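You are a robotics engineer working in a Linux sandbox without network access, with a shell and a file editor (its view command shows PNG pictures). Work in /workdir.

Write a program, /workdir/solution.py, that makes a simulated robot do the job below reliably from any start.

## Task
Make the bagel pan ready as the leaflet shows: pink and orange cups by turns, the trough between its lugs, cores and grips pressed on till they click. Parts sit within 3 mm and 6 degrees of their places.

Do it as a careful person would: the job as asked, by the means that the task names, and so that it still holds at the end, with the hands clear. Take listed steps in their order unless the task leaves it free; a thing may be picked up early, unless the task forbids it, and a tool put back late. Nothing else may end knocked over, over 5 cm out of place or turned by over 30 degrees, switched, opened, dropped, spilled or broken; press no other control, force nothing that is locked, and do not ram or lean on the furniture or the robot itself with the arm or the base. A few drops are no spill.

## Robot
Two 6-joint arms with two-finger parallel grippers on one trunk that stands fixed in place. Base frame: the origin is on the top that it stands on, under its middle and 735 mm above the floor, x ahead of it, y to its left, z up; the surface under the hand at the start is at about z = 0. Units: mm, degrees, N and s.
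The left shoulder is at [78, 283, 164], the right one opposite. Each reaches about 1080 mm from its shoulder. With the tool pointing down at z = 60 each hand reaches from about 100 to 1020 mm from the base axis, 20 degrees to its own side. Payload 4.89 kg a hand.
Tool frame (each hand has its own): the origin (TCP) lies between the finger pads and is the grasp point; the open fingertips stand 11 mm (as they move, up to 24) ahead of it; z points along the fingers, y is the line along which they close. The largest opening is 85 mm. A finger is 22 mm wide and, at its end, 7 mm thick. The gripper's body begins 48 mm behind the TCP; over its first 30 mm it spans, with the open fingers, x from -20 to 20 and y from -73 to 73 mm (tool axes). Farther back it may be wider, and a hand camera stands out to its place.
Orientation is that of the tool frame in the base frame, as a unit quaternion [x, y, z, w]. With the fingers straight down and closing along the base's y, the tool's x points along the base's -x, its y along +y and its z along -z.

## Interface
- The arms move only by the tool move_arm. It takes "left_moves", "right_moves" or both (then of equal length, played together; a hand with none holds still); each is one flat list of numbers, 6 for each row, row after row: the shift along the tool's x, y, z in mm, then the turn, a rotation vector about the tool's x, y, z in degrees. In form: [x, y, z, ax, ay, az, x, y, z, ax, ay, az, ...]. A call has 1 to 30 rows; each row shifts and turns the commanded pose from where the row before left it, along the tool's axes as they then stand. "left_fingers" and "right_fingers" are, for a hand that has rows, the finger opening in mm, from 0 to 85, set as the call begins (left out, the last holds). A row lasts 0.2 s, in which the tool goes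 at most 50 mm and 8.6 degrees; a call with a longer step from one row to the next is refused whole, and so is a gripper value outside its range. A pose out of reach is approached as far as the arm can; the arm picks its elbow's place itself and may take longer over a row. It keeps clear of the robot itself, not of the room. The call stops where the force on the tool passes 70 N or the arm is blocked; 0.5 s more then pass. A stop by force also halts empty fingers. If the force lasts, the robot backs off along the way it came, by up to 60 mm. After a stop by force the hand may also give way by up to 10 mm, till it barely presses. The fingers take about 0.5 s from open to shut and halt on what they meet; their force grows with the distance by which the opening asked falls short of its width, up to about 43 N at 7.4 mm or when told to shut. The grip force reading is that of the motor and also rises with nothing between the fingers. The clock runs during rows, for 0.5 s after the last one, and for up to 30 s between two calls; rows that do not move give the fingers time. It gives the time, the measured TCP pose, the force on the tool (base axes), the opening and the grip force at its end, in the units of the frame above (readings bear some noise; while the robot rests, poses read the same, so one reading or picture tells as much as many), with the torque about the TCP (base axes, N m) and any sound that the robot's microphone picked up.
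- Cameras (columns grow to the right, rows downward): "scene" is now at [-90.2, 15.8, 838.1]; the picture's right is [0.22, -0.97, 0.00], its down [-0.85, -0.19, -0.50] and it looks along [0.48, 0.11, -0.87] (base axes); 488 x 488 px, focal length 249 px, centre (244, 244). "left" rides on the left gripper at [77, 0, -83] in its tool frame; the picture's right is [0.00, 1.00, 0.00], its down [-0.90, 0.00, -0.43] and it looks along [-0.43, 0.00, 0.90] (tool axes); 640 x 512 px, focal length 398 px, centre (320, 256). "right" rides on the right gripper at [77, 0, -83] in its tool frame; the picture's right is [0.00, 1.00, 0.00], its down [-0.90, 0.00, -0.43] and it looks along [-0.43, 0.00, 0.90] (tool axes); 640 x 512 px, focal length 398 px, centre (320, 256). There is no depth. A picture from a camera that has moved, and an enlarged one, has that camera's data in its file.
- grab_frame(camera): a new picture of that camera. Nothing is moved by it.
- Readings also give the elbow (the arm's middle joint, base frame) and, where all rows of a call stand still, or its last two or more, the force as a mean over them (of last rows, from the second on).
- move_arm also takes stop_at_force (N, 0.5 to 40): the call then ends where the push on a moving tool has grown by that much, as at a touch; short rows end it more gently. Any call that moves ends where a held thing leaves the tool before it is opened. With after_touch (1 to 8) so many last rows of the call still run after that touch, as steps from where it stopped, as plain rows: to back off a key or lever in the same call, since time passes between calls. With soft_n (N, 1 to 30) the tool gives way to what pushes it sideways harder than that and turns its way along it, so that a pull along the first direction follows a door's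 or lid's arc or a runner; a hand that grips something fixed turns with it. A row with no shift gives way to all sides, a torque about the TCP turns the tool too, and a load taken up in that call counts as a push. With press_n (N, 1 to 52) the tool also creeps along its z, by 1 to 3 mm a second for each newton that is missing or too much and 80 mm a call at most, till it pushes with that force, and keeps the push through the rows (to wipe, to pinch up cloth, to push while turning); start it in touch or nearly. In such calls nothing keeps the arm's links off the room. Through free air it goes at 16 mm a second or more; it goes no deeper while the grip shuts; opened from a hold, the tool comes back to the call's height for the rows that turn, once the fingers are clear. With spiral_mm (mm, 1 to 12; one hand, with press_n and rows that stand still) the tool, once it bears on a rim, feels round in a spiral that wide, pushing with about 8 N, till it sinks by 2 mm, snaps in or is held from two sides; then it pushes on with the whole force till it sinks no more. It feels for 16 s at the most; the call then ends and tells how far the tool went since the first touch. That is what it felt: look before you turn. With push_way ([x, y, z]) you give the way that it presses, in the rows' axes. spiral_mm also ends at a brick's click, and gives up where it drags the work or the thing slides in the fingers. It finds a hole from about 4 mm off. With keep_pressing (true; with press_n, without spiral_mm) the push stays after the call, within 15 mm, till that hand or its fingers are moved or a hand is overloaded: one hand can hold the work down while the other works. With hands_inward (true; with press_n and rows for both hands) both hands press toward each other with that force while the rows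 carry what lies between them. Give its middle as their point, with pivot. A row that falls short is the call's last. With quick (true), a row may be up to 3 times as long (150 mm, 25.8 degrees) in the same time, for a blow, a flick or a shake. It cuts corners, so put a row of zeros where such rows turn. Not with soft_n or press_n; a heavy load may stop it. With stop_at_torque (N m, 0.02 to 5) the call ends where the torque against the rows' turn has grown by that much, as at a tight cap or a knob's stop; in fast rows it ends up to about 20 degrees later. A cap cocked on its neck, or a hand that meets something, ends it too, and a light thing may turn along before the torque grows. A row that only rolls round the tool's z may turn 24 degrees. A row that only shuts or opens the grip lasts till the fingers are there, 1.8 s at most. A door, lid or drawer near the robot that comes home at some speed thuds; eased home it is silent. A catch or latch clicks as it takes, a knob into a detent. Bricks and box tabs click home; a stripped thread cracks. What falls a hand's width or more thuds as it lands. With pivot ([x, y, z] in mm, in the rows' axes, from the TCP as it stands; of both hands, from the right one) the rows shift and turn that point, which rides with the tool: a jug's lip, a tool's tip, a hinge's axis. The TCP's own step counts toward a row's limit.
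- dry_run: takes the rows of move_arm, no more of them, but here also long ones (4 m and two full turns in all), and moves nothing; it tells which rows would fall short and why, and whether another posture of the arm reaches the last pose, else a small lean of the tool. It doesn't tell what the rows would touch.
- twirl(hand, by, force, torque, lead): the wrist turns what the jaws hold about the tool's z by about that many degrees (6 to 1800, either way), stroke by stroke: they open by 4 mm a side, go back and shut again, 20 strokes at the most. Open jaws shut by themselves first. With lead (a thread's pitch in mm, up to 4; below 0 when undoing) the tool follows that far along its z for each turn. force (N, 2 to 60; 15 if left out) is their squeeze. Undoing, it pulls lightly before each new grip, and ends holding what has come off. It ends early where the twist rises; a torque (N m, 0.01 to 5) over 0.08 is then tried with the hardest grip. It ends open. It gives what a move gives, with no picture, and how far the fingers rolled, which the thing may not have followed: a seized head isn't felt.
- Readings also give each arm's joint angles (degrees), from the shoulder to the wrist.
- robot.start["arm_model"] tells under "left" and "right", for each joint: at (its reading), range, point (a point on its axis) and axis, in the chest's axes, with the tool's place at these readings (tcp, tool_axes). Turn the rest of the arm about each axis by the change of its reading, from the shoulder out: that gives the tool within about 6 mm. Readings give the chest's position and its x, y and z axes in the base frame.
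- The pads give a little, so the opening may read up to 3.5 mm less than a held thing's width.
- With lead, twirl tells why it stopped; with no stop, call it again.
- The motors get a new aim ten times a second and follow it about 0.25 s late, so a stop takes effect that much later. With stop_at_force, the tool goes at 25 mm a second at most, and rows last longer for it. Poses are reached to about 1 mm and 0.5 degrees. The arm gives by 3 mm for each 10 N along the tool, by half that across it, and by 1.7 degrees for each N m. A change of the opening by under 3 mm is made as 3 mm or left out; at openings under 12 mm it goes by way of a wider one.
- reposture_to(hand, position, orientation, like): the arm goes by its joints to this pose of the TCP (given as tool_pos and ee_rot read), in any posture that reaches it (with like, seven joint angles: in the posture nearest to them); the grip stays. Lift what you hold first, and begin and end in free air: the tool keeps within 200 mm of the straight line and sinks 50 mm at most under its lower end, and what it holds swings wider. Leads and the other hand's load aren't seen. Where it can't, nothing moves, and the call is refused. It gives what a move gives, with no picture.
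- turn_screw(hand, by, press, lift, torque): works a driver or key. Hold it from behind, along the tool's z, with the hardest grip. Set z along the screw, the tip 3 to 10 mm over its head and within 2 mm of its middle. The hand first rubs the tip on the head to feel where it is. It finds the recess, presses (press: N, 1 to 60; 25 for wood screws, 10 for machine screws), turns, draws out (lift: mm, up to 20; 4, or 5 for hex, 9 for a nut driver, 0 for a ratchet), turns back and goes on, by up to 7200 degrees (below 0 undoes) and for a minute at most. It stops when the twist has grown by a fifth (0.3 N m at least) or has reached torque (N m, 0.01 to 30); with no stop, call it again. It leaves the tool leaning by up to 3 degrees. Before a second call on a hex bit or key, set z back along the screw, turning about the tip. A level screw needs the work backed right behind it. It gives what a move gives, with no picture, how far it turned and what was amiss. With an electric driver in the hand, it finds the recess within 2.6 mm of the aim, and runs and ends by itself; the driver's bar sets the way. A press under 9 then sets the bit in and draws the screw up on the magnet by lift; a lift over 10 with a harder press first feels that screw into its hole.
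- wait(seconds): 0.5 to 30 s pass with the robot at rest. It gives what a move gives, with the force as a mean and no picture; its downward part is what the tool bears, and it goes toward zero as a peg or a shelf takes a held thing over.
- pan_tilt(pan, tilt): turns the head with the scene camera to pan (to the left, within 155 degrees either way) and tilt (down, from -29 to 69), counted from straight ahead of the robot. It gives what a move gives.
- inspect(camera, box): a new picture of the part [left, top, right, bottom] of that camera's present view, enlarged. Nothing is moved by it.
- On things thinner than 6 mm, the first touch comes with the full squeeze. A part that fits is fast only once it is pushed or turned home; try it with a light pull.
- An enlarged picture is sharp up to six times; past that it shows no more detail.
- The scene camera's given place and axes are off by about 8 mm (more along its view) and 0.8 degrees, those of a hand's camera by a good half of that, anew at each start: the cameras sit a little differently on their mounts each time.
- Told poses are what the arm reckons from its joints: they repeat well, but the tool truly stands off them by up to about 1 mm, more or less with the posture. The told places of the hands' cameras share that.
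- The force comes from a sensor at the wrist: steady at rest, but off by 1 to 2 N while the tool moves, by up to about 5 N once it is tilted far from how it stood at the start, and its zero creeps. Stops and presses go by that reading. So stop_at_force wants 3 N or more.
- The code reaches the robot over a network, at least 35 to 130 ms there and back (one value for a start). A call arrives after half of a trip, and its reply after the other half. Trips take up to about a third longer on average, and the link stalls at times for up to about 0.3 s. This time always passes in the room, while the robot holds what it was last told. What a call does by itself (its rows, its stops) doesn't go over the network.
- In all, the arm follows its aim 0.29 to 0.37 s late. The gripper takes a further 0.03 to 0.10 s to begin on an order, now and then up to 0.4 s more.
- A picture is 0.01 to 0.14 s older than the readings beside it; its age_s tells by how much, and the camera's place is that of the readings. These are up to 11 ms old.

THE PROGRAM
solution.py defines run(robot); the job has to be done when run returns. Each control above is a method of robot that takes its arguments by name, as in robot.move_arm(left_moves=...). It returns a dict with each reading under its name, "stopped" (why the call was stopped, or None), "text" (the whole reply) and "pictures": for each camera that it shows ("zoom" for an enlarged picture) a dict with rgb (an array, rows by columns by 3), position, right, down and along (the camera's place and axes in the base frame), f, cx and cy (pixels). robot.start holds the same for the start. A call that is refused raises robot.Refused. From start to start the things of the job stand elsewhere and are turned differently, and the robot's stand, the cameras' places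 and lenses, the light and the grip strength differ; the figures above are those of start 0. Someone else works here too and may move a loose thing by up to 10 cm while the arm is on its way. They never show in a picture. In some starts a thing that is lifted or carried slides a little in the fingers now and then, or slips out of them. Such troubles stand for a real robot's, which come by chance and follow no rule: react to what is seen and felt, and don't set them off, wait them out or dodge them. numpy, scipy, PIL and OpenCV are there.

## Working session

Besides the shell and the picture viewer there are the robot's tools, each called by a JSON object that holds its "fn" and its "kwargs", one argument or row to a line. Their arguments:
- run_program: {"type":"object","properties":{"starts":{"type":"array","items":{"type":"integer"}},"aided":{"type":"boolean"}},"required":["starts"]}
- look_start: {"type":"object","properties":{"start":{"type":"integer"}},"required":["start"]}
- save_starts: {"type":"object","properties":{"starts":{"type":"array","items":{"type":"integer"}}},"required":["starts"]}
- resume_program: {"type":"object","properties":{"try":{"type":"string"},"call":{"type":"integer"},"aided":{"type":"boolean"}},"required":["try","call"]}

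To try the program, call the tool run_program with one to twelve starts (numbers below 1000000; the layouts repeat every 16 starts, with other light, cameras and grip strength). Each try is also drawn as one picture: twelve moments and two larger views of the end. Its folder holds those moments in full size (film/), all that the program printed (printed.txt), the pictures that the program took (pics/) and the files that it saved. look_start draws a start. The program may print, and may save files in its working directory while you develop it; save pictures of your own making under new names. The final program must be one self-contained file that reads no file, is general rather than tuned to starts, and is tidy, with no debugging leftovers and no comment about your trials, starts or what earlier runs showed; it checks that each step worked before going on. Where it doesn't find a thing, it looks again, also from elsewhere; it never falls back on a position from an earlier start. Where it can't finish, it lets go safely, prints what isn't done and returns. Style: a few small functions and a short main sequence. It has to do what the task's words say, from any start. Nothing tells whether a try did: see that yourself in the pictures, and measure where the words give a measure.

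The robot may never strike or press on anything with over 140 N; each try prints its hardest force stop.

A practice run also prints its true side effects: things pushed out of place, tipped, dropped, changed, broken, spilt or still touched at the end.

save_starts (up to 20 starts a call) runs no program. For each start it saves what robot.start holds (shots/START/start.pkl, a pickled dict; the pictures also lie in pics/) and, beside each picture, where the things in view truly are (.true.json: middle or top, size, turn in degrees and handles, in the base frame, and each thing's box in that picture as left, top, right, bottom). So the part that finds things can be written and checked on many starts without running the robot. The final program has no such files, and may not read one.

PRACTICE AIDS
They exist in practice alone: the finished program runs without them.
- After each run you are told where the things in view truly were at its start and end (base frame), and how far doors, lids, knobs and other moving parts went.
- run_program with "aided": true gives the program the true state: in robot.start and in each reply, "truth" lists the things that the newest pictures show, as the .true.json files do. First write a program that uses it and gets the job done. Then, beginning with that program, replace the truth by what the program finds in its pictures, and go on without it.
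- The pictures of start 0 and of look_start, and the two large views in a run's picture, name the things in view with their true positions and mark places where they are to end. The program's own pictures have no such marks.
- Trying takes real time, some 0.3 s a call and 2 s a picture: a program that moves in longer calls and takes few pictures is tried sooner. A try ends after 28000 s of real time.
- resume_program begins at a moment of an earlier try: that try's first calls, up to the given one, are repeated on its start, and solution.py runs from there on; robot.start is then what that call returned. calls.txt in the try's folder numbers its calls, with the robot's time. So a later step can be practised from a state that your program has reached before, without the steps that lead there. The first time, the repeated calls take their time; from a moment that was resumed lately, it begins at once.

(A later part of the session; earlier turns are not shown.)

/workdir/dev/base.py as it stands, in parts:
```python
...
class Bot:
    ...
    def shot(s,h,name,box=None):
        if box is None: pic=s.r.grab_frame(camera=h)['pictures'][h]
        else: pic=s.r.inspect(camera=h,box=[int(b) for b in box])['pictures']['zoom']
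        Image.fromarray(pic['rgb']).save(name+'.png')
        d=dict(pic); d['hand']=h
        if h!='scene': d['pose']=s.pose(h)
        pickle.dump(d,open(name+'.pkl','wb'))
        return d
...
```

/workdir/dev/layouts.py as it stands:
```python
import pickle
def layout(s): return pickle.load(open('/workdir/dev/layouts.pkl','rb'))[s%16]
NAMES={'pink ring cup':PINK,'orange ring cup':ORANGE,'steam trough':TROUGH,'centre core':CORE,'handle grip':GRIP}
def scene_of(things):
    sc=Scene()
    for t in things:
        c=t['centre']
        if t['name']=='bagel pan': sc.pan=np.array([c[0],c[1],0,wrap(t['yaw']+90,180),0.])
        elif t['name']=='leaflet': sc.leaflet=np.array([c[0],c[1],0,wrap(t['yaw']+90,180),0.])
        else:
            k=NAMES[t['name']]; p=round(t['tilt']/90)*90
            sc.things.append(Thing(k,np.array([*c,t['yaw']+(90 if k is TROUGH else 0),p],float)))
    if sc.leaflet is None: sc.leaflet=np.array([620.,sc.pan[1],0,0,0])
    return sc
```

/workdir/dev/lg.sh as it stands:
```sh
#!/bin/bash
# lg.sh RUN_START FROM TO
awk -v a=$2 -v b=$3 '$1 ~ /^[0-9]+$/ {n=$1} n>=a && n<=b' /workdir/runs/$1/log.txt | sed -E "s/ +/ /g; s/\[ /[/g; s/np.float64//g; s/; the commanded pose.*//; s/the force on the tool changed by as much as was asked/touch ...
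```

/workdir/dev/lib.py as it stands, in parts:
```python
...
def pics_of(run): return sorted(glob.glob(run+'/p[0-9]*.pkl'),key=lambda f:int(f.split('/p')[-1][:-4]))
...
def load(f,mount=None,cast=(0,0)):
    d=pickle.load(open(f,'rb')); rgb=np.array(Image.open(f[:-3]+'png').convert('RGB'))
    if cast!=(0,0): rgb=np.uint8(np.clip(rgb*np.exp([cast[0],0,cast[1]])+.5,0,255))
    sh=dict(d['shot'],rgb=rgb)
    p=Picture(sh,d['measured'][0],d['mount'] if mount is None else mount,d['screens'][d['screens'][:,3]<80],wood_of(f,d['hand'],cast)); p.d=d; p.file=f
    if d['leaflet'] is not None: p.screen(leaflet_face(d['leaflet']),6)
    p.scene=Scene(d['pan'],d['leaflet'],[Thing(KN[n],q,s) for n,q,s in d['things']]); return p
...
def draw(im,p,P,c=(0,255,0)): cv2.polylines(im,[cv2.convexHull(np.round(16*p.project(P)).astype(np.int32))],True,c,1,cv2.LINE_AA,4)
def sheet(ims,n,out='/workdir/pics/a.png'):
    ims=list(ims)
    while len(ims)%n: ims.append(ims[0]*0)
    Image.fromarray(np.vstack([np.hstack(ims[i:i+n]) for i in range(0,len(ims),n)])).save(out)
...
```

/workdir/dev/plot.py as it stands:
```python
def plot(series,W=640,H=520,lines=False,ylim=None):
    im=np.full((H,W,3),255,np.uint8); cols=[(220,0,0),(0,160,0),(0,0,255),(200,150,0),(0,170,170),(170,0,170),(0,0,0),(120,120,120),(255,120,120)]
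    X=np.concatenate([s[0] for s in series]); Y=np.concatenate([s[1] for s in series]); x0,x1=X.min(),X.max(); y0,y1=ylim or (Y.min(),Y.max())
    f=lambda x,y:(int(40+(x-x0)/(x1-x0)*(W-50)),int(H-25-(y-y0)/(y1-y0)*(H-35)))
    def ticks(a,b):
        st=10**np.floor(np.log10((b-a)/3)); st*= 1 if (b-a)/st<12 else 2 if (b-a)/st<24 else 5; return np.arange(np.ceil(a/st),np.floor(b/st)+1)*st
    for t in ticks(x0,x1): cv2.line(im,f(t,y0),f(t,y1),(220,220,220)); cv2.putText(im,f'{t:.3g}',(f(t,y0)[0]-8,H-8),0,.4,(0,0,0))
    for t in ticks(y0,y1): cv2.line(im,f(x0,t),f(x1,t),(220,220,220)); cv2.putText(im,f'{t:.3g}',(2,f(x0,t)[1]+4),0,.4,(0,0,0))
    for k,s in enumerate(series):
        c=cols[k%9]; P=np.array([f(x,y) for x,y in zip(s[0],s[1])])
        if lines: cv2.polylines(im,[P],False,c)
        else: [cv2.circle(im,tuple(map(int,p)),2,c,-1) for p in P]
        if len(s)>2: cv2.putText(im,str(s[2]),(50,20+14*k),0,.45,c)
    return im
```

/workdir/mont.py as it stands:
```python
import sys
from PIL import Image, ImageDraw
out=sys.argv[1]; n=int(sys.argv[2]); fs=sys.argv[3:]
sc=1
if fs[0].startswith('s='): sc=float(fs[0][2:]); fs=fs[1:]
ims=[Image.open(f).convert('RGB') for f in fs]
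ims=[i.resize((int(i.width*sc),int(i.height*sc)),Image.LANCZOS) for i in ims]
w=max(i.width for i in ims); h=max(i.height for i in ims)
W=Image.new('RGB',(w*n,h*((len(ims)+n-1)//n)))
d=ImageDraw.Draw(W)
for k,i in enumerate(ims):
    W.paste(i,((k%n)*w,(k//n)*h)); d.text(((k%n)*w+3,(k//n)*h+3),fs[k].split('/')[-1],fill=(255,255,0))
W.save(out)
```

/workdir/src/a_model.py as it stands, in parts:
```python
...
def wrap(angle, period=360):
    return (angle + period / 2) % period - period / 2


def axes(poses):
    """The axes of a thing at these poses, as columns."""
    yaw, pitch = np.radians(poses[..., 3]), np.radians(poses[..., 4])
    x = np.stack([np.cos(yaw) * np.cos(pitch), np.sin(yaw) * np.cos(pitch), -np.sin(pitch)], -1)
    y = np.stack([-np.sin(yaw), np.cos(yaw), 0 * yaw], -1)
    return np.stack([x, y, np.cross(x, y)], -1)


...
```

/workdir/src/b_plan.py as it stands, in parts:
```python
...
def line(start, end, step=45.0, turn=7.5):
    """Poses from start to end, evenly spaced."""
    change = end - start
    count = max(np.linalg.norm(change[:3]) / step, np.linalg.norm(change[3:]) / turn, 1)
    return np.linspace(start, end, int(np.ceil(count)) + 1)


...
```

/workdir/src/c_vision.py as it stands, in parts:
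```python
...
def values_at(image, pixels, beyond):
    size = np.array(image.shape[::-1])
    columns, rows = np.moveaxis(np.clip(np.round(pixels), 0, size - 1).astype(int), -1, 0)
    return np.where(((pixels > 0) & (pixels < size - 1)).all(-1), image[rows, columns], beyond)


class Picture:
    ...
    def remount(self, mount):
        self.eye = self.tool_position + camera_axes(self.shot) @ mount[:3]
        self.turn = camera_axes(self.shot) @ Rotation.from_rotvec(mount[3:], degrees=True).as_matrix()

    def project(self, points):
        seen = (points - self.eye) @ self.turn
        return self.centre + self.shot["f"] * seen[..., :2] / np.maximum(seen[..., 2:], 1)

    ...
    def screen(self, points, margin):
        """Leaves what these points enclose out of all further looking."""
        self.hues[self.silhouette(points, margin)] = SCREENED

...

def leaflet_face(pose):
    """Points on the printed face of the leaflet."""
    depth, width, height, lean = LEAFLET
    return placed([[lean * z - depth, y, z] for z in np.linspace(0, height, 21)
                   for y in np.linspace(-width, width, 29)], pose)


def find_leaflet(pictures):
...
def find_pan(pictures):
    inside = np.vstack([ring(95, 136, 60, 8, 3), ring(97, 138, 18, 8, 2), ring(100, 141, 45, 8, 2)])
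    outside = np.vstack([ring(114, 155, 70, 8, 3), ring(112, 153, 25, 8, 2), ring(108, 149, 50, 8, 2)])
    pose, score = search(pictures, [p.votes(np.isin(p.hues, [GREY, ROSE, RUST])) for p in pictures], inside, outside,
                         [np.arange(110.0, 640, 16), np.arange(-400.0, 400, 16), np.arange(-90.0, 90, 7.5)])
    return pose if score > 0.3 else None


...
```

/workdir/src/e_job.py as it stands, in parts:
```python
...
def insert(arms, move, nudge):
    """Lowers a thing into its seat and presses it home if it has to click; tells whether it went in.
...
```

```bash
cd /workdir && dev/lg.sh 039_start164 95 190 190 | grep -v "^seated" | head -120
```

```text
95 t129.0 left n3 {} [382.7, 75.4, 87.9] F [0.0, 0.0, -0.6] w 70.0 0.0
96 t130.5 left n3 {f: 85.0} [382.7, 75.4, 87.8] F [0.0, -0.1, -0.5] w 84.8 0.0
97 look left [382.77 75.4 87.97 4.13 0.23] pink ring cup [381.0, 75.0, 16.0] yaw -96.0 tilt 0 rel [1.44 -0.29 71.81]
100 t133.8 left n9 {f: 74.0} [400.0, 391.5, 84.2] F [0.2, -0.4, 0.2] w 74.0 0.0
MOVE pink cup left [399.33 391.27 12. -1.11 0. ] [399.33 391.27 30.11 -0. 0. ] -> [280.02 -33.18 16. -15. 0. ] [280.02 -33.18 34.11 -13.89 0. ] (-60, -88, 4.0, 0) 3
101 look left [399.53 391.34 84.14 -0.03 -0.03] pink ring cup [398.0, 390.0, 12.0] yaw -90.0 tilt 0 rel [2.14 -1.22 72.2 ]
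102 t135.2 left n2 {} [400.4, 390.4, 84.3] F [0.5, -0.4, -0.1] w 74.0 0.0
103 t138.3 left n12 {stop: 7} [400.2, 390.4, 30.1] F [0.3, 0.0, -0.1] w 74.0 0.1
104 t140.5 left n3 {f: 0.0} [400.2, 391.1, 32.8] F [-1.9, -0.9, 6.6] w 42.8 28.9
105 t141.8 left n3 {f: 0.0} [400.2, 391.1, 32.8] F [-1.8, -0.9, 6.6] w 42.8 29.4
106 t143.3 left n4 {} [399.5, 390.8, 87.0] F [0.4, -0.1, -0.5] w 42.8 29.1
108 t146.7 left n13 {} [279.9, -33.1, 86.2] F [0.1, 0.0, -0.4] w 42.8 28.8
109 look left [280.93 -33.39 86.62 -13.89 0. ] pink ring cup [278.0, -32.0, 65.0] yaw -104.0 tilt 0 rel [2.1 0.57 21.2 ]
110 t148.9 left n6 {stop: 7} [279.5, -32.2, 61.2] F [0.3, 0.0, -0.2] w 42.8 29.2
111 t150.8 left n21 {stop: 3} [279.2, -33.1, 55.0] F [0.6, -1.3, -0.2] w 42.8 28.7 stopped in row 7 : touch
insert pink cup (0, 0) [-0.82 0.23 18.2 -0.01 -0.1 ] True
112 t152.4 left n3 {f: 70.0} [279.2, -33.1, 55.0] F [0.2, 0.0, -0.1] w 70.4 0.0
113 t153.8 left n3 {} [279.5, -32.3, 86.7] F [0.0, -0.1, -0.4] w 70.4 0.0
114 t155.3 left n3 {f: 85.0} [279.5, -33.1, 86.7] F [0.1, -0.2, -0.6] w 85.2 0.1
115 look left [279.29 -32.86 86.77 -13.89 -0.1 ] pink ring cup [280.0, -33.0, 16.0] yaw -104.0 tilt 0 rel [-0.48 0.08 70.7 ]
118 t158.7 left n10 {f: 74.0} [253.6, 293.4, 82.8] F [0.4, 0.3, 0.4] w 74.5 0.0
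MOVE pink cup left [249.83 293.8 12. -1.93 0. ] [252.94 293.8 29.57 0. 20. ] -> [247.13 140.39 16. -15. 0. ] [250.17 139.68 33.57 -13.07 20. ] (-60, 88, 4.0, 0) 24
119 look left [253.14 293.68 83.34 -0.02 19.94] pink ring cup [249.0, 292.0, 12.0] yaw -89.0 tilt 0 rel [-19.67 -1.1 68.17]
120 t160.2 left n2 {} [254.7, 292.5, 82.6] F [0.2, 0.5, 0.3] w 74.5 0.1
121 t163.3 left n12 {stop: 7} [253.7, 292.3, 29.9] F [0.5, 0.4, 0.7] w 74.5 0.1
122 t165.5 left n3 {f: 0.0} [254.5, 292.3, 32.4] F [0.3, 1.6, 10.7] w 42.8 29.4
123 t166.8 left n3 {f: 0.0} [254.5, 292.3, 32.4] F [0.2, 1.4, 10.6] w 42.8 30.3
124 t168.3 left n4 {} [253.3, 292.1, 86.3] F [0.5, 0.6, -0.1] w 42.8 29.3
126 t170.1 left n5 {} [250.8, 139.2, 85.8] F [0.1, 1.2, 0.6] w 42.8 28.7
127 look left [251.16 139.35 86.22 -13.03 20.12] pink ring cup [246.0, 141.0, 66.0] yaw -102.0 tilt 0 rel [-2.14 0.68 20.33]
128 t172.3 left n6 {stop: 7} [251.1, 139.5, 60.9] F [0.1, 0.4, 0.6] w 42.8 28.7
129 t174.5 left n21 {stop: 3} [251.8, 138.7, 53.6] F [0.5, 0.1, 0.8] w 42.8 29.2 stopped in row 8 : touch
insert pink cup (0, 0) [0.7 -0.34 17.2 0.1 -0.05] True
130 t176.0 left n3 {f: 70.0} [251.7, 138.7, 53.6] F [0.4, 0.7, 1.0] w 70.4 0.1
131 t177.3 left n3 {} [250.8, 139.8, 86.2] F [0.1, 0.8, 0.0] w 70.4 0.1
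132 t178.8 left n3 {f: 85.0} [250.8, 139.8, 86.1] F [0.2, 0.8, 0.6] w 85.2 0.1
133 look left [251.5 139.03 86.34 -13.12 19.91] pink ring cup [247.0, 140.0, 16.0] yaw -102.0 tilt 0 rel [-20.23 -0.38 67.22]
135 t181.1 left n6 {f: 85.0} [391.6, 64.3, 179.6] F [0.4, 1.0, 0.5] w 85.2 0.0
136 look left [391.61 64.41 179.82 0.01 25.09] pink ring cup [381.0, 75.0, 16.0] yaw -96.0 tilt 0 rel [-60.31 11.02 152.42]
refind [322.33 64.5 0. 10.41 0. ] True
139 t185.0 left n11 {f: 74.0} [569.2, 386.0, 84.1] F [-0.3, -0.2, 0.0] w 74.5 0.1
MOVE orange cup left [568.85 386.75 12. -1.59 0. ] [568.85 386.75 30.11 -0. 0. ] -> [397.24 -11.21 16. -15. 0. ] [397.24 -11.21 34.11 -13.41 0. ] (60, -88, 4.0, 0) 3
140 look left [568.96 386.52 84.11 -0.03 0.1 ] orange ring cup [567.0, 386.0, 12.0] yaw -94.0 tilt 0 rel [1.77 0.28 72.11]
141 t186.5 left n2 {} [568.2, 384.8, 84.2] F [0.2, -0.3, 0.2] w 74.5 0.0
142 t189.6 left n12 {stop: 7} [568.3, 384.8, 29.9] F [0.3, -0.3, 0.3] w 74.5 0.0
143 t191.2 left n3 {f: 0.0} [568.0, 384.8, 32.7] F [-1.9, -0.1, 8.5] w 42.8 29.7
144 t192.5 left n3 {f: 0.0} [568.1, 384.8, 32.7] F [-1.4, 0.0, 8.2] w 42.8 28.8
145 t194.0 left n4 {} [567.7, 384.7, 86.2] F [0.1, 0.0, -0.6] w 42.8 28.7
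147 t197.2 left n12 {} [397.9, -11.3, 86.6] F [0.2, -0.3, -0.4] w 42.0 27.0
148 look left [397.67 -11.29 86.67 -13.39 -0.01] orange ring cup [397.0, -11.0, 66.0] yaw -114.0 tilt 0 rel [0.96 0.21 20.6 ]
149 t199.4 left n6 {stop: 7} [398.4, -11.6, 61.7] F [0.1, -0.1, 0.0] w 42.3 27.6
150 t201.7 left n22 {stop: 3} [398.4, -11.9, 53.9] F [0.1, -0.6, 0.5] w 42.3 27.1 stopped in row 8 : touch
insert orange cup (0, 0) [0.83 -0.61 17.2 0.09 0.25] True
151 t203.2 left n3 {f: 70.0} [398.1, -10.9, 53.7] F [-0.1, -0.6, 0.2] w 70.0 0.1
152 t204.5 left n3 {} [397.2, -11.0, 86.7] F [0.1, -0.1, -0.6] w 70.0 0.0
153 t206.0 left n3 {f: 85.0} [397.9, -11.1, 86.7] F [0.4, -0.1, -0.3] w 84.8 0.1
154 look left [398.04 -11.63 86.7 -13.33 0.2 ] orange ring cup [397.0, -11.0, 16.0] yaw -114.0 tilt 0 rel [0.79 0.19 70.7 ]
157 t209.2 left n9 {f: 74.0} [340.5, 287.6, 83.1] F [0.4, -0.1, -0.3] w 74.0 0.0
MOVE orange cup left [340.63 287.56 12. 2.01 0. ] [340.63 287.56 30.11 -15. 0. ] -> [365.41 161.97 16. 0. 0. ] [365.41 161.97 34.11 -17.01 0. ] (60, 88, 4.0, 0) 2
158 look left [340.59 287.57 83.81 -14.98 -0.01] orange ring cup [341.0, 288.0, 12.0] yaw -83.0 tilt 0 rel [-0.32 0.94 71.1 ]
159 t210.7 left n2 {} [341.8, 287.8, 83.4] F [0.2, -0.1, -0.1] w 74.0 0.1
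160 t213.8 left n12 {stop: 7} [342.0, 288.4, 29.7] F [0.2, -0.2, 0.2] w 74.0 0.1
161 t215.9 left n3 {f: 0.0} [342.1, 288.2, 33.4] F [-3.3, -0.2, 12.6] w 42.8 29.2
162 t217.2 left n3 {f: 0.0} [342.2, 288.2, 33.4] F [-3.2, -0.2, 12.6] w 42.8 29.8
163 t218.8 left n4 {} [341.1, 288.3, 87.4] F [0.3, -0.2, -0.4] w 42.8 28.9
165 t220.5 left n5 {} [365.7, 161.7, 87.1] F [0.3, 0.3, -0.1] w 42.8 28.8
166 look left [366.04 161.73 87.31 -17.04 -0.03] orange ring cup [364.0, 162.0, 66.0] yaw -85.0 tilt 0 rel [1.75 -0.22 21.1 ]
167 t222.8 left n6 {stop: 7} [365.9, 161.5, 62.0] F [0.3, -0.3, 0.0] w 42.8 28.7
168 t224.8 left n21 {stop: 3} [365.9, 161.4, 54.5] F [0.3, -0.2, 0.5] w 42.8 28.6 stopped in row 8 : touch
insert orange cup (0, 0) [-0.29 -0.34 17.1 -0.02 0. ] True
169 t226.6 left n3 {f: 70.0} [365.9, 161.5, 54.4] F [0.3, 0.0, 0.1] w 70.4 0.2
170 t227.9 left n3 {} [365.5, 161.6, 87.1] F [0.1, -0.2, -0.2] w 70.4 0.0
171 t229.4 left n3 {f: 85.0} [365.5, 161.6, 87.0] F [0.2, -0.3, -0.3] w 85.2 0.0
172 look left [365.78 161.46 87.31 -17.02 -0.03] orange ring cup [365.0, 162.0, 16.0] yaw -86.0 tilt 0 rel [0.6 0.24 71. ]
175 t232.4 left n8 {f: 74.0} [245.2, 389.0, 82.5] F [0.6, 0.8, 0.9] w 74.5 0.0
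MOVE orange cup left [240.19 388.79 12. 0.42 0. ] [244.75 388.79 28.89 -0. 30. ] -> [262.92 53.71 16. -15. 0. ] [267.31 52.49 32.89 -15.42 30. ] (-60, 0, 4.0, 0) 38
176 look left [244.89 388.85 82.78 -0.03 30.04] orange ring cup [240.0, 388.0, 12.0] yaw -102.0 tilt 0 rel [-30.89 -0.97 63.59]
177 t233.8 left n2 {} [245.4, 389.0, 82.5] F [0.8, 0.8, 1.0] w 74.5 0.1
178 t237.0 left n12 {stop: 7} [244.5, 389.1, 28.5] F [0.4, 1.1, 1.3] w 74.5 0.0
179 t238.5 left n3 {f: 0.0} [245.0, 389.1, 30.1] F [2.7, 0.7, 5.1] w 42.3 28.9
180 t239.8 left n3 {f: 0.0} [244.8, 389.1, 30.2] F [2.6, 0.9, 5.1] w 42.0 27.5
181 t241.3 left n4 {} [243.7, 388.7, 84.0] F [0.4, 1.1, 0.7] w 42.0 27.3
183 t244.1 left n10 {} [266.7, 53.1, 84.3] F [0.2, 1.4, 0.7] w 42.0 27.2
184 look left [267.35 52.61 84.23 -15.41 29.99] orange ring cup [261.0, 55.0, 66.0] yaw -118.0 tilt 0 rel [-3.95 0.27 18.85]
185 t246.5 left n7 {stop: 7} [267.6, 52.9, 59.2] F [0.0, 1.1, 0.8] w 42.0 27.3
186 t248.7 left n22 {stop: 3} [267.9, 52.3, 51.4] F [0.1, 0.3, 1.2] w 42.0 27.5 stopped in row 8 : touch
insert orange cup (0, 0) [-0.03 0.08 17.2 0.04 -0.23] True
187 t250.2 left n3 {f: 70.0} [267.9, 52.3, 51.4] F [-0.2, 1.1, 1.3] w 70.0 0.0
188 t251.5 left n3 {} [268.0, 52.2, 84.3] F [-0.1, 1.3, 0.7] w 70.0 0.0
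189 t253.0 left n3 {f: 85.0} [268.1, 52.2, 84.3] F [-0.3, 1.2, 0.7] w 84.8 0.2
190 look left [267.93 52.27 84.23 -15.39 29.84] orange ring cup [263.0, 53.0, 16.0] yaw -119.0 tilt 0 rel [-29.69 -0.91 61.72]
```

```bash
cd /workdir && cat > /tmp/a.py <<'E'
exec(open('/workdir/dev/lib.py').read())
for f in pics_of('runs/039_start164'):
    d=pickle.load(open(f,'rb'))
    n=int(f[-7:-4])
    if n<200:
        print(n, d['leaflet'], [(t['name'],t['centre'],t['yaw']) for t in d['truth'] or [] if not any(k in t['name'] for k in ('cup','core','pan','trough'))])
E
python3 /tmp/a.py | cut -c1-260; ls runs/039_start164/film; python3 mont.py pics/a.png 3 runs/039_start164/p136.png runs/039_start164/p140.png runs/039_start164/p148.png runs/039_start164/p154.png runs/039_start164/p158.png runs/039_start164/p172.png
```

```text
7 None [('handle grip', [589.0, -175.0, 13.0], -115.0), ('handle grip', [488.0, -280.0, 13.0], -63.0)]
10 None [('handle grip', [589.0, -175.0, 13.0], -115.0), ('handle grip', [488.0, -280.0, 13.0], -63.0)]
15 None [('handle grip', [589.0, -175.0, 13.0], -115.0), ('handle grip', [488.0, -280.0, 13.0], -63.0)]
18 None [('handle grip', [589.0, -175.0, 13.0], -115.0), ('handle grip', [488.0, -280.0, 13.0], -63.0)]
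23 [611.88  75.     0.     1.5    0.  ] [('handle grip', [589.0, -175.0, 13.0], -115.0), ('handle grip', [488.0, -280.0, 13.0], -63.0)]
26 [611.88  75.     0.     1.5    0.  ] [('handle grip', [589.0, -175.0, 13.0], -115.0), ('handle grip', [488.0, -280.0, 13.0], -63.0)]
29 [611.88  75.     0.     1.5    0.  ] [('handle grip', [589.0, -175.0, 13.0], -115.0), ('handle grip', [488.0, -280.0, 13.0], -63.0)]
32 [611.88  75.     0.     1.5    0.  ] [('handle grip', [589.0, -175.0, 13.0], -115.0), ('handle grip', [488.0, -280.0, 13.0], -63.0)]
37 [611.88  75.     0.     1.5    0.  ] [('handle grip', [589.0, -175.0, 13.0], -115.0), ('handle grip', [488.0, -280.0, 13.0], -63.0)]
40 [611.88  75.     0.     1.5    0.  ] [('handle grip', [589.0, -175.0, 13.0], -115.0), ('handle grip', [488.0, -280.0, 13.0], -63.0)]
43 [611.88  75.     0.     1.5    0.  ] [('handle grip', [589.0, -175.0, 13.0], -115.0), ('handle grip', [488.0, -280.0, 13.0], -63.0)]
46 [611.88  75.     0.     1.5    0.  ] [('handle grip', [589.0, -175.0, 13.0], -115.0), ('handle grip', [488.0, -280.0, 13.0], -63.0)]
50 [606.62   1.25   0.   -11.25   0.  ] [('handle grip', [589.0, -175.0, 13.0], -115.0), ('handle grip', [488.0, -280.0, 13.0], -63.0)]
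53 [606.62   1.25   0.   -11.25   0.  ] [('handle grip', [589.0, -175.0, 13.0], -115.0), ('handle grip', [488.0, -280.0, 13.0], -63.0)]
56 [606.62   1.25   0.   -11.25   0.  ] [('handle grip', [589.0, -175.0, 13.0], -115.0), ('handle grip', [488.0, -280.0, 13.0], -63.0)]
60 [606.62   1.25   0.   -11.25   0.  ] [('handle grip', [589.0, -175.0, 13.0], -115.0), ('handle grip', [488.0, -280.0, 13.0], -63.0)]
68 [606.62   1.25   0.   -11.25   0.  ] [('handle grip', [589.0, -175.0, 13.0], -115.0), ('handle grip', [488.0, -280.0, 13.0], -63.0)]
74 [606.62   1.25   0.   -11.25   0.  ] [('handle grip', [589.0, -175.0, 13.0], -115.0), ('handle grip', [488.0, -280.0, 13.0], -63.0)]
77 [606.62   1.25   0.   -11.25   0.  ] [('handle grip', [589.0, -175.0, 13.0], -115.0), ('handle grip', [488.0, -280.0, 13.0], -63.0)]
83 [606.62   1.25   0.   -11.25   0.  ] [('handle grip', [589.0, -175.0, 13.0], -115.0), ('handle grip', [488.0, -280.0, 13.0], -63.0)]
91 [606.62   1.25   0.   -11.25   0.  ] [('handle grip', [589.0, -175.0, 13.0], -115.0), ('handle grip', [488.0, -280.0, 13.0], -63.0)]
97 [606.62   1.25   0.   -11.25   0.  ] [('handle grip', [589.0, -175.0, 13.0], -115.0), ('handle grip', [488.0, -280.0, 13.0], -63.0)]
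101 [606.62   1.25   0.   -11.25   0.  ] [('handle grip', [589.0, -175.0, 13.0], -115.0), ('handle grip', [488.0, -280.0, 13.0], -63.0)]
109 [606.62   1.25   0.   -11.25   0.  ] [('handle grip', [589.0, -175.0, 13.0], -115.0), ('handle grip', [488.0, -280.0, 13.0], -63.0)]
115 [606.62   1.25   0.   -11.25   0.  ] [('handle grip', [589.0, -175.0, 13.0], -115.0), ('handle grip', [488.0, -280.0, 13.0], -63.0)]
119 [606.62   1.25   0.   -11.25   0.  ] [('handle grip', [589.0, -175.0, 13.0], -115.0), ('handle grip', [488.0, -280.0, 13.0], -63.0)]
127 [606.62   1.25   0.   -11.25   0.  ] [('handle grip', [589.0, -175.0, 13.0], -115.0), ('handle grip', [488.0, -280.0, 13.0], -63.0)]
133 [606.62   1.25   0.   -11.25   0.  ] [('handle grip', [589.0, -175.0, 13.0], -115.0), ('handle grip', [488.0, -280.0, 13.0], -63.0)]
136 [606.62   1.25   0.   -11.25   0.  ] [('handle grip', [589.0, -175.0, 13.0], -115.0), ('handle grip', [488.0, -280.0, 13.0], -63.0)]
140 [606.62   1.25   0.   -11.25   0.  ] [('handle grip', [589.0, -175.0, 13.0], -115.0), ('handle grip', [488.0, -280.0, 13.0], -63.0)]
148 [606.62   1.25   0.   -11.25   0.  ] [('handle grip', [611.0, -250.0, 13.0], -77.0), ('handle grip', [488.0, -280.0, 13.0], -63.0)]
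154 [606.62   1.25   0.   -11.25   0.  ] [('handle grip', [611.0, -250.0, 13.0], -77.0), ('handle grip', [488.0, -280.0, 13.0], -63.0)]
158 [606.62   1.25   0.   -11.25   0.  ] [('handle grip', [611.0, -250.0, 13.0], -77.0), ('handle grip', [488.0, -280.0, 13.0], -63.0)]
166 [606.62   1.25   0.   -11.25   0.  ] [('handle grip', [611.0, -250.0, 13.0], -77.0), ('handle grip', [488.0, -280.0, 13.0], -63.0)]
172 [606.62   1.25   0.   -11.25   0.  ] [('handle grip', [611.0, -250.0, 13.0], -77.0), ('handle grip', [488.0, -280.0, 13.0], -63.0)]
176 [606.62   1.25   0.   -11.25   0.  ] [('handle grip', [611.0, -250.0, 13.0], -77.0), ('handle grip', [488.0, -280.0, 13.0], -63.0)]
184 [606.62   1.25   0.   -11.25   0.  ] [('handle grip', [611.0, -250.0, 13.0], -77.0), ('handle grip', [488.0, -280.0, 13.0], -63.0)]
190 [606.62   1.25   0.   -11.25   0.  ] [('handle grip', [611.0, -250.0, 13.0], -77.0), ('handle grip', [488.0, -280.0, 13.0], -63.0)]
193 [606.62   1.25   0.   -11.25   0.  ] [('handle grip', [611.0, -250.0, 13.0], -77.0), ('handle grip', [488.0, -280.0, 13.0], -63.0)]
199 [606.62   1.25   0.   -11.25   0.  ] [('handle grip', [611.0, -250.0, 13.0], -77.0), ('handle grip', [488.0, -280.0, 13.0], -63.0)]
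00_0s.png
01_35s.png
02_79s.png
03_115s.png
04_166s.png
05_232s.png
06_329s.png
07_452s.png
08_626s.png
09_734s.png
10_860s.png
11_985s.png
```

View /workdir/pics/a.png

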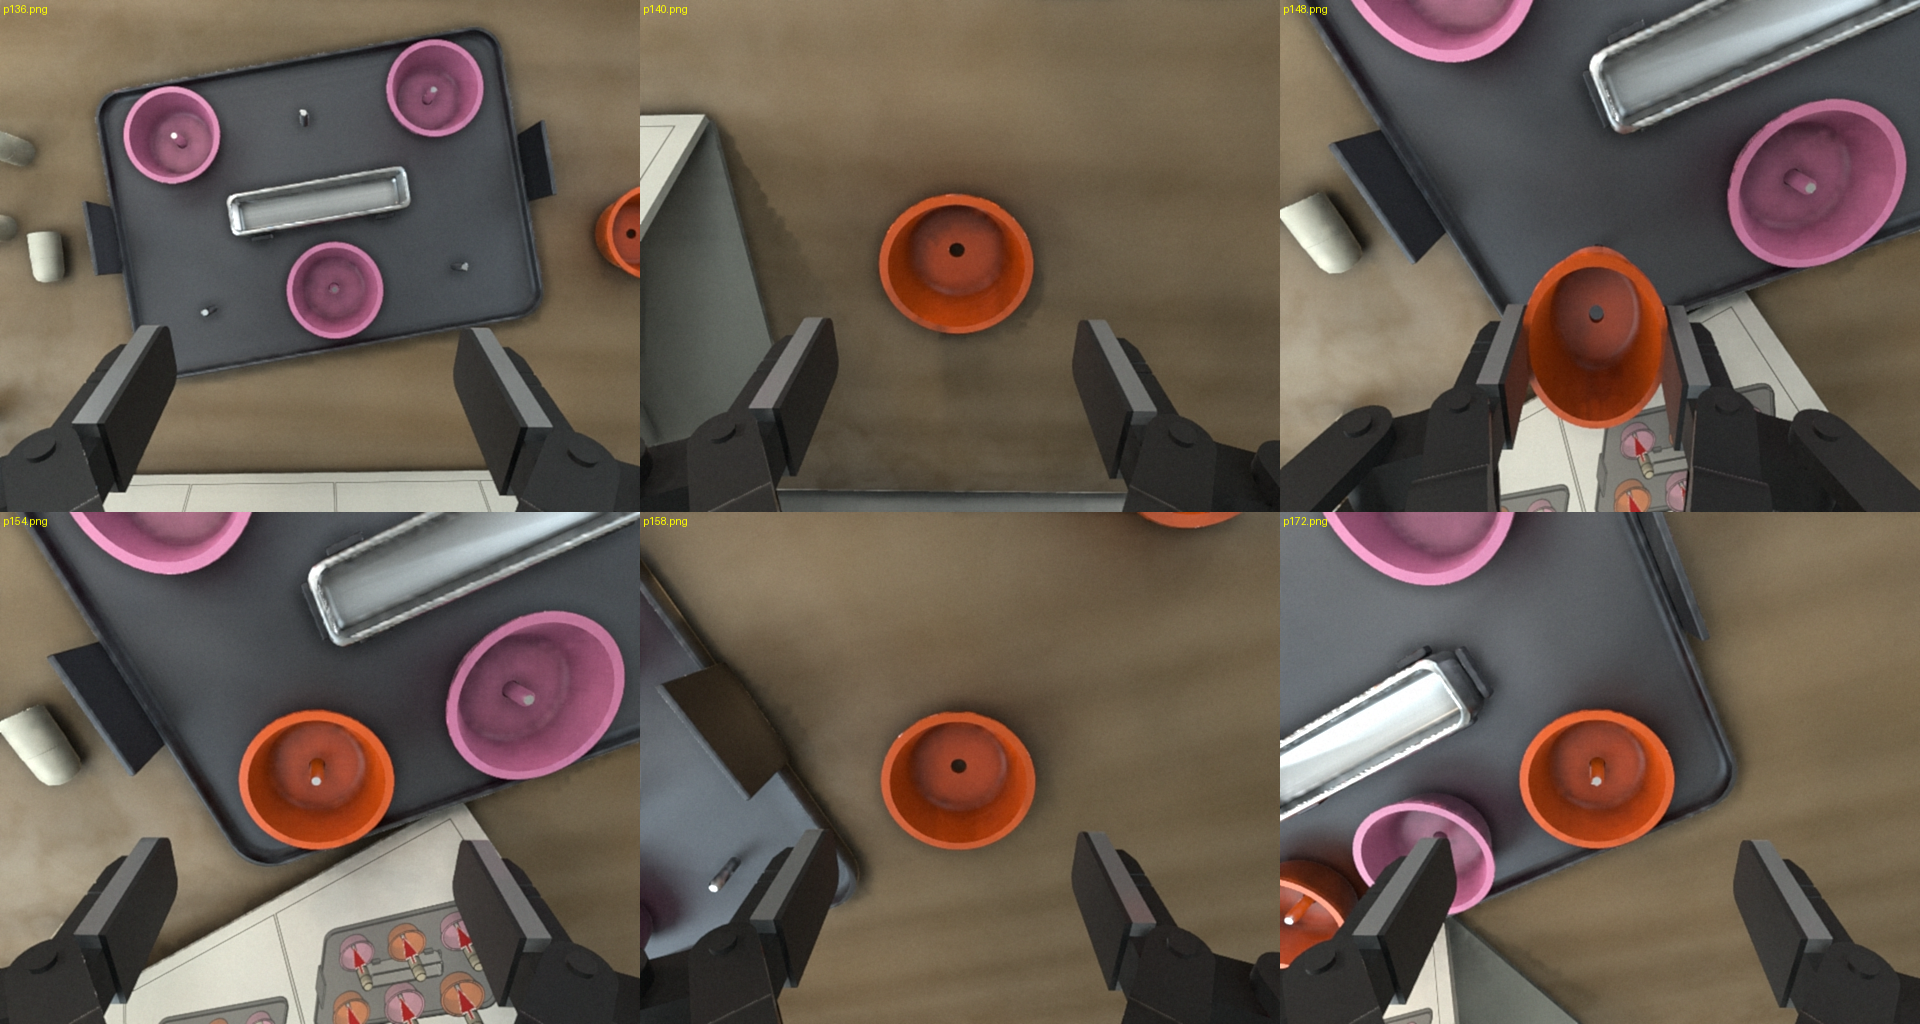

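```bash
cd /workdir && cat dev/lib.py; cat dev/t23.py; python3 mont.py pics/a.png 2 runs/039_start164/p007.png runs/039_start164/p010.png runs/039_start164/p015.png runs/039_start164/p018.png
```

```text
import pickle, glob, sys, time
from PIL import Image
for f in ('src/a_model.py','src/b_plan.py','src/c_vision.py','dev/layouts.py','dev/plot.py'): exec(compile(open('/workdir/'+f).read(),f,'exec'))
np.set_printoptions(suppress=True, precision=2, linewidth=200)
KN={k.name:k for k in KINDS}
import os
_W={}
def pics_of(run): return sorted(glob.glob(run+'/p[0-9]*.pkl'),key=lambda f:int(f.split('/p')[-1][:-4]))
def wood_of(f,hand,cast):
    key=(os.path.dirname(f),hand,cast)
    if key not in _W:
        first=next(g for g in pics_of(key[0]) if pickle.load(open(g,'rb'))['hand']==hand); _W[key]=None; _W[key]=load(first,cast=cast).wood
    return _W[key]
def load(f,mount=None,cast=(0,0)):
    d=pickle.load(open(f,'rb')); rgb=np.array(Image.open(f[:-3]+'png').convert('RGB'))
    if cast!=(0,0): rgb=np.uint8(np.clip(rgb*np.exp([cast[0],0,cast[1]])+.5,0,255))
    sh=dict(d['shot'],rgb=rgb)
    p=Picture(sh,d['measured'][0],d['mount'] if mount is None else mount,d['screens'][d['screens'][:,3]<80],wood_of(f,d['hand'],cast)); p.d=d; p.file=f
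    if d['leaflet'] is not None: p.screen(leaflet_face(d['leaflet']),6)
    p.scene=Scene(d['pan'],d['leaflet'],[Thing(KN[n],q,s) for n,q,s in d['things']]); return p
def show(p,a=.35):
    col=np.array([[150,110,60],[255,255,200],[110,110,130],[255,100,220],[255,60,0],[0,200,200],[0,0,0]],np.uint8)
    return (p.shot['rgb']*(1-a)+col[p.hues]*a).astype(np.uint8)
def draw(im,p,P,c=(0,255,0)): cv2.polylines(im,[cv2.convexHull(np.round(16*p.project(P)).astype(np.int32))],True,c,1,cv2.LINE_AA,4)
def sheet(ims,n,out='/workdir/pics/a.png'):
    ims=list(ims)
    while len(ims)%n: ims.append(ims[0]*0)
    Image.fromarray(np.vstack([np.hstack(ims[i:i+n]) for i in range(0,len(ims),n)])).save(out)
def near_truth(p):
    return min(p.d['truth'],key=lambda t:np.linalg.norm(np.array(t['centre'])-p.d['measured'][0]))
exec(open('dev/lib.py').read())
import re
runs=sorted(sum([glob.glob(f'runs/{r}_start*') for r in sys.argv[1:]],[]))
T={}
for d in glob.glob('runs/0[23]*_start*'):
    s=int(d.split('start')[1])%16
    if s in T: continue
    for f in pics_of(d)[:12]:
        t=[t for t in (pickle.load(open(f,'rb'))['truth'] or []) if t['name']=='leaflet']
        if t: T[s]=t[0]; break
out=[]
for d in runs:
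    s=int(d.split('start')[1]); fs=pics_of(d); ks=[pickle.load(open(f,'rb')) for f in fs]; m={k['hand']:k['mount'] for k in ks}
    first=[(f,k) for f,k in zip(fs,ks) if not k['things']][:4]
    ps=[load(f) for f,k in first]
    for p in ps: p.remount(m[p.d['hand']])
    t0=time.time(); e=find_leaflet(ps); tr=T.get(s%16)
    out.append(f"{s}:"+('None' if e is None else f"({e[0]-tr['centre'][0]:.0f},{e[1]-tr['centre'][1]:.0f},{wrap(e[3]-tr['yaw']-90,180):.0f})"))
print(len(ps),round(time.time()-t0,1),' '.join(out))
```

View /workdir/pics/a.png

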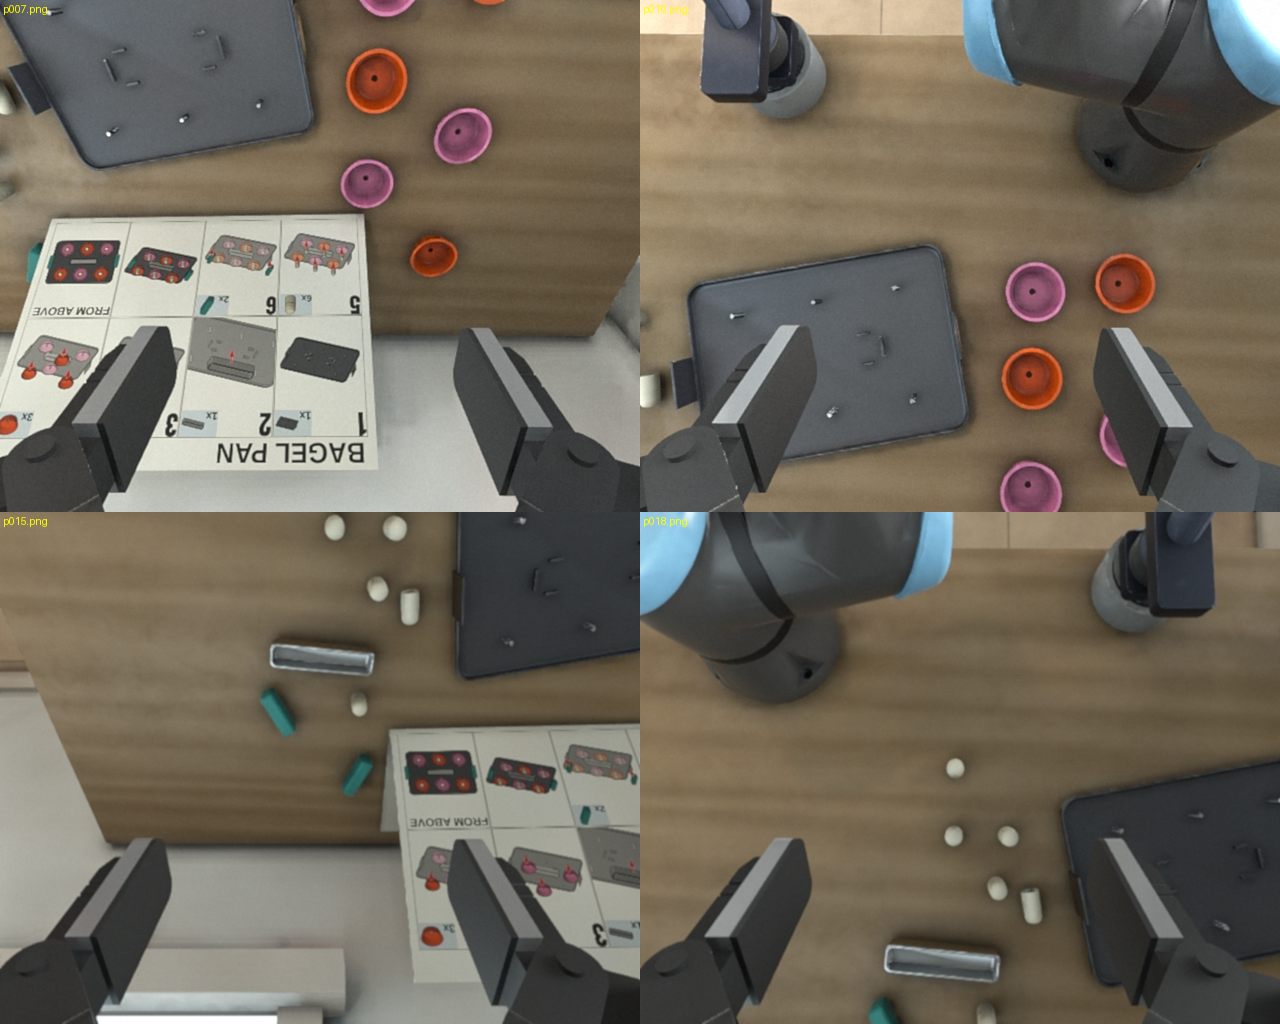

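```bash
cd /workdir && cat > /tmp/a.py <<'E'
exec(open('/workdir/dev/lib.py').read())
d='runs/039_start164'
fs=pics_of(d); ks=[pickle.load(open(f,'rb')) for f in fs]; m={k['hand']:k['mount'] for k in ks}
ps=[load(f) for f in fs[:4]]
_s=search
def search(*a):
    r=_s(*a); print(r); return r
find_leaflet(ps)
for p in ps: print(p.d['hand'],p.d['mount'],m[p.d['hand']]); p.remount(m[p.d['hand']])
e=find_leaflet(ps)
ims=[]
for p in ps[::2]:
    im=np.uint8(np.dstack([p.paper*127+128]*3)*.7+p.shot['rgb']*.3).copy()
    draw(im,p,leaflet_face(e),(255,0,0)); draw(im,p,leaflet_face(np.array([611.88,75,0,1.5,0])))
    ims.append(im)
sheet(ims,2)
E
python3 /tmp/a.py; python3 dev/t23.py 039
```

```text
(array([611.88,  75.  ,   0.  ,   1.5 ,   0.  ]), np.float64(1.1456310679611648))
left [   0.14  -34.   -107.91    0.      0.      0.  ] [   2.03  -32.77 -109.95    0.18   -0.22   -0.37]
left [   0.14  -34.   -107.91    0.      0.      0.  ] [   2.03  -32.77 -109.95    0.18   -0.22   -0.37]
right [   0.09  -32.63 -107.77    0.      0.      0.  ] [   1.24  -33.18 -110.03   -0.09    0.31   -0.05]
right [   0.09  -32.63 -107.77    0.      0.      0.  ] [   1.24  -33.18 -110.03   -0.09    0.31   -0.05]
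(array([606.62,   1.25,   0.  , -11.25,   0.  ]), np.float64(0.9417475728155338))
4 0.5 137:(0,0,-0) 144:(0,-1,0) 145:(2,2,1) 150:(1,-0,-0) 151:(-0,-3,-1) 152:(1,-1,-1) 153:(0,0,-0) 162:(0,0,0) 164:(-3,-78,-12) 171:(-0,0,0) 172:(-1,2,0) 179:(0,3,-0)
```

View /workdir/pics/a.png

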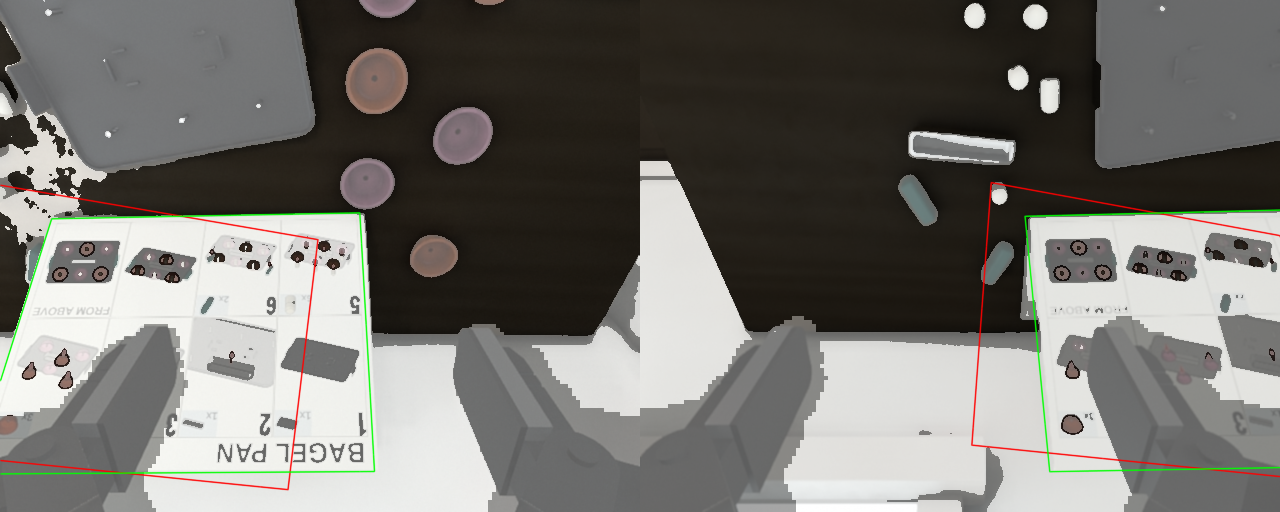

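```bash
cd /workdir && rm -rf src_bak_039 && cp -r src src_bak_039 && python3 - <<'E'
s=open('src/c_vision.py').read()
a=s.index('def search('); b=s.index('def leaflet_face')
s=s[:a]+'''def level_poses(grid):
    return np.insert(np.stack(np.meshgrid(*grid), -1).reshape(-1, 3), [2, 3], 0, 1)


def search(pictures, votes, inside, outside, grid):
    """The level pose, in or between those of a grid of x, y and yaw, that best has the points inside on votes of 1
    and those outside on votes of -1; and its score."""
    points = np.vstack([inside, outside])
    weights = np.repeat([1, -1], [len(inside), len(outside)]) / len(points)

    def scores(poses):
        spots = points @ axes(poses).transpose(0, 2, 1) + poses[:, None, :3]
        return sum(values_at(vote, p.project(spots), 0) @ weights for p, vote in zip(pictures, votes))

    poses, steps = level_poses(grid), level_poses([(line[1] - line[0]) * np.array([-0.5, 0, 0.5]) for line in grid])
    for halving in range(5):
        ranks = np.argsort(-np.concatenate([scores(part) for part in np.array_split(poses, len(poses) // 3000 + 1)]))
        best = poses[ranks[:120]]
        poses = np.unique((best[:, None] + steps / 2 ** halving).reshape(-1, 5), axis=0)
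    return best[0], scores(best[:1])[0]


'''+s[b:]
s=s.replace("(line[1] - line[0]) * np.array([-0.5, 0, 0.5]) for line in grid","(axis[1] - axis[0]) * np.array([-0.5, 0, 0.5]) for axis in grid")
open('src/c_vision.py','w').write(s)
E
python3 /tmp/a.py | grep array; time python3 dev/t23.py 039 036 035 034 033 031
```

```text
(array([611.88,  75.  ,   0.  ,   1.5 ,   0.  ]), np.float64(1.145631067961165))
(array([611.88,  80.  ,   0.  ,   1.5 ,   0.  ]), np.float64(1.1941747572815533))
4 0.5 80:(1,2,0) 81:(0,0,0) 82:(2,1,-0) 83:(2,2,0) 84:(1,4,0) 86:(-0,1,-0) 87:(-0,2,-0) 88:(3,-1,-1) 89:(0,2,-0) 91:(1,1,0) 92:(0,-1,0) 95:(0,2,0) 100:(-1,1,0) 101:(2,1,-1) 102:(1,2,0) 103:(1,0,0) 104:(1,-1,-1) 105:(-1,0,-0) 107:(1,-1,-0) 108:(-0,3,0) 111:(3,-2,0) 96:(2,-2,0) 98:(0,-2,-0) 99:(-1,2,-0) 113:(3,3,1) 114:(1,-1,-0) 115:(1,2,0) 116:(1,-0,0) 117:(1,-0,-1) 122:(0,2,-0) 123:(1,-1,-0) 124:(-0,3,0) 125:(2,2,0) 126:(2,-0,0) 98:(0,-2,-0) 99:(-1,2,-0) 128:(1,0,0) 129:(3,2,0) 130:(2,0,-0) 131:(-5,9,0) 132:(0,-2,0) 133:(1,-2,-0) 134:(0,2,0) 135:(2,0,0) 136:(0,0,0) 137:(-1,-1,-0) 138:(1,1,-0) 139:(1,0,0) 131:(-5,9,0) 140:(1,4,0) 141:(2,2,0) 142:(0,1,0) 143:(1,-2,0) 146:(-2,1,0) 147:(0,0,-0) 148:(0,-0,0) 149:(-2,1,-0) 155:(-0,-1,-0) 156:(1,-1,0) 163:(1,3,0) 137:(0,0,-0) 144:(0,-1,0) 145:(2,3,1) 150:(1,-0,-0) 151:(1,-1,0) 152:(0,0,-0) 153:(0,0,-0) 162:(0,0,0) 164:(2,1,0) 171:(-0,1,0) 172:(-1,2,0) 179:(0,3,-0)
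real	1m28.762s
user	1m24.065s
sys	0m0.814s
```

```bash
cd /workdir && cat > dev/t38.py <<'E'
exec(open('dev/lib.py').read())
runs=sorted(sum([glob.glob(f'runs/{r}_start*') for r in sys.argv[1:]],[]))
rng=np.random.default_rng(1); bad=0; n=0; worst=[0,0]; low=[9,9]
_s=search
def search(*a):
    global sc
    r=_s(*a); sc=r[1]; return r
for d in runs:
    fs=pics_of(d); ks=[pickle.load(open(f,'rb')) for f in fs[:16]]; m={k['hand']:k['mount'] for k in ks}
    pan=[k['pan'] for k in ks if k['things']][0]
    for rep in range(3):
        cast=(0,0) if rep==0 else tuple(rng.normal(size=2)*.06)
        ps=[load(f,cast=cast) for f in fs[:4]]
        for p in ps: p.remount(m[p.d['hand']]+(rep>0)*rng.normal(size=6)*[2.5,2.5,4,.4,.4,.4])
        e=find_leaflet(ps); low[0]=min(low[0],sc)
        if rep==0: ref=e
        if e is None: print(d,'no leaflet'); continue
        for p in ps: p.screen(leaflet_face(e),15)
        q=find_pan(ps); low[1]=min(low[1],sc); n+=1
        a=np.linalg.norm(e[:2]-ref[:2]); b=999 if q is None else np.linalg.norm(q[:2]-pan[:2])+abs(wrap(q[3]-pan[3],180))
        worst=np.maximum(worst,[a,b])
        if a>15 or b>15: print(d,rep,e-ref,q,pan)
print(n,worst,low)
E
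(python3 dev/t38.py 039 036 035 > /tmp/o1 2>&1 &) ; python3 dev/t38.py 034 033 031; sleep 15; cat /tmp/o1
```

```text
108 [13.23 13.85] [np.float64(1.0679611650485437), np.float64(1.2142857142857144)]
runs/035_start135 2 [14.88 -5.    0.    0.    0.  ] [401.    31.     0.     2.81   0.  ] [394.65  44.46   0.     2.76   0.  ]
runs/039_start162 2 [3.5  1.25 0.   1.25 0.  ] [233.    17.     0.   -76.41   0.  ] [236.73  30.24   0.   -78.25   0.  ]
108 [15.69 15.61] [np.float64(1.0194174757281553), np.float64(1.25)]
```

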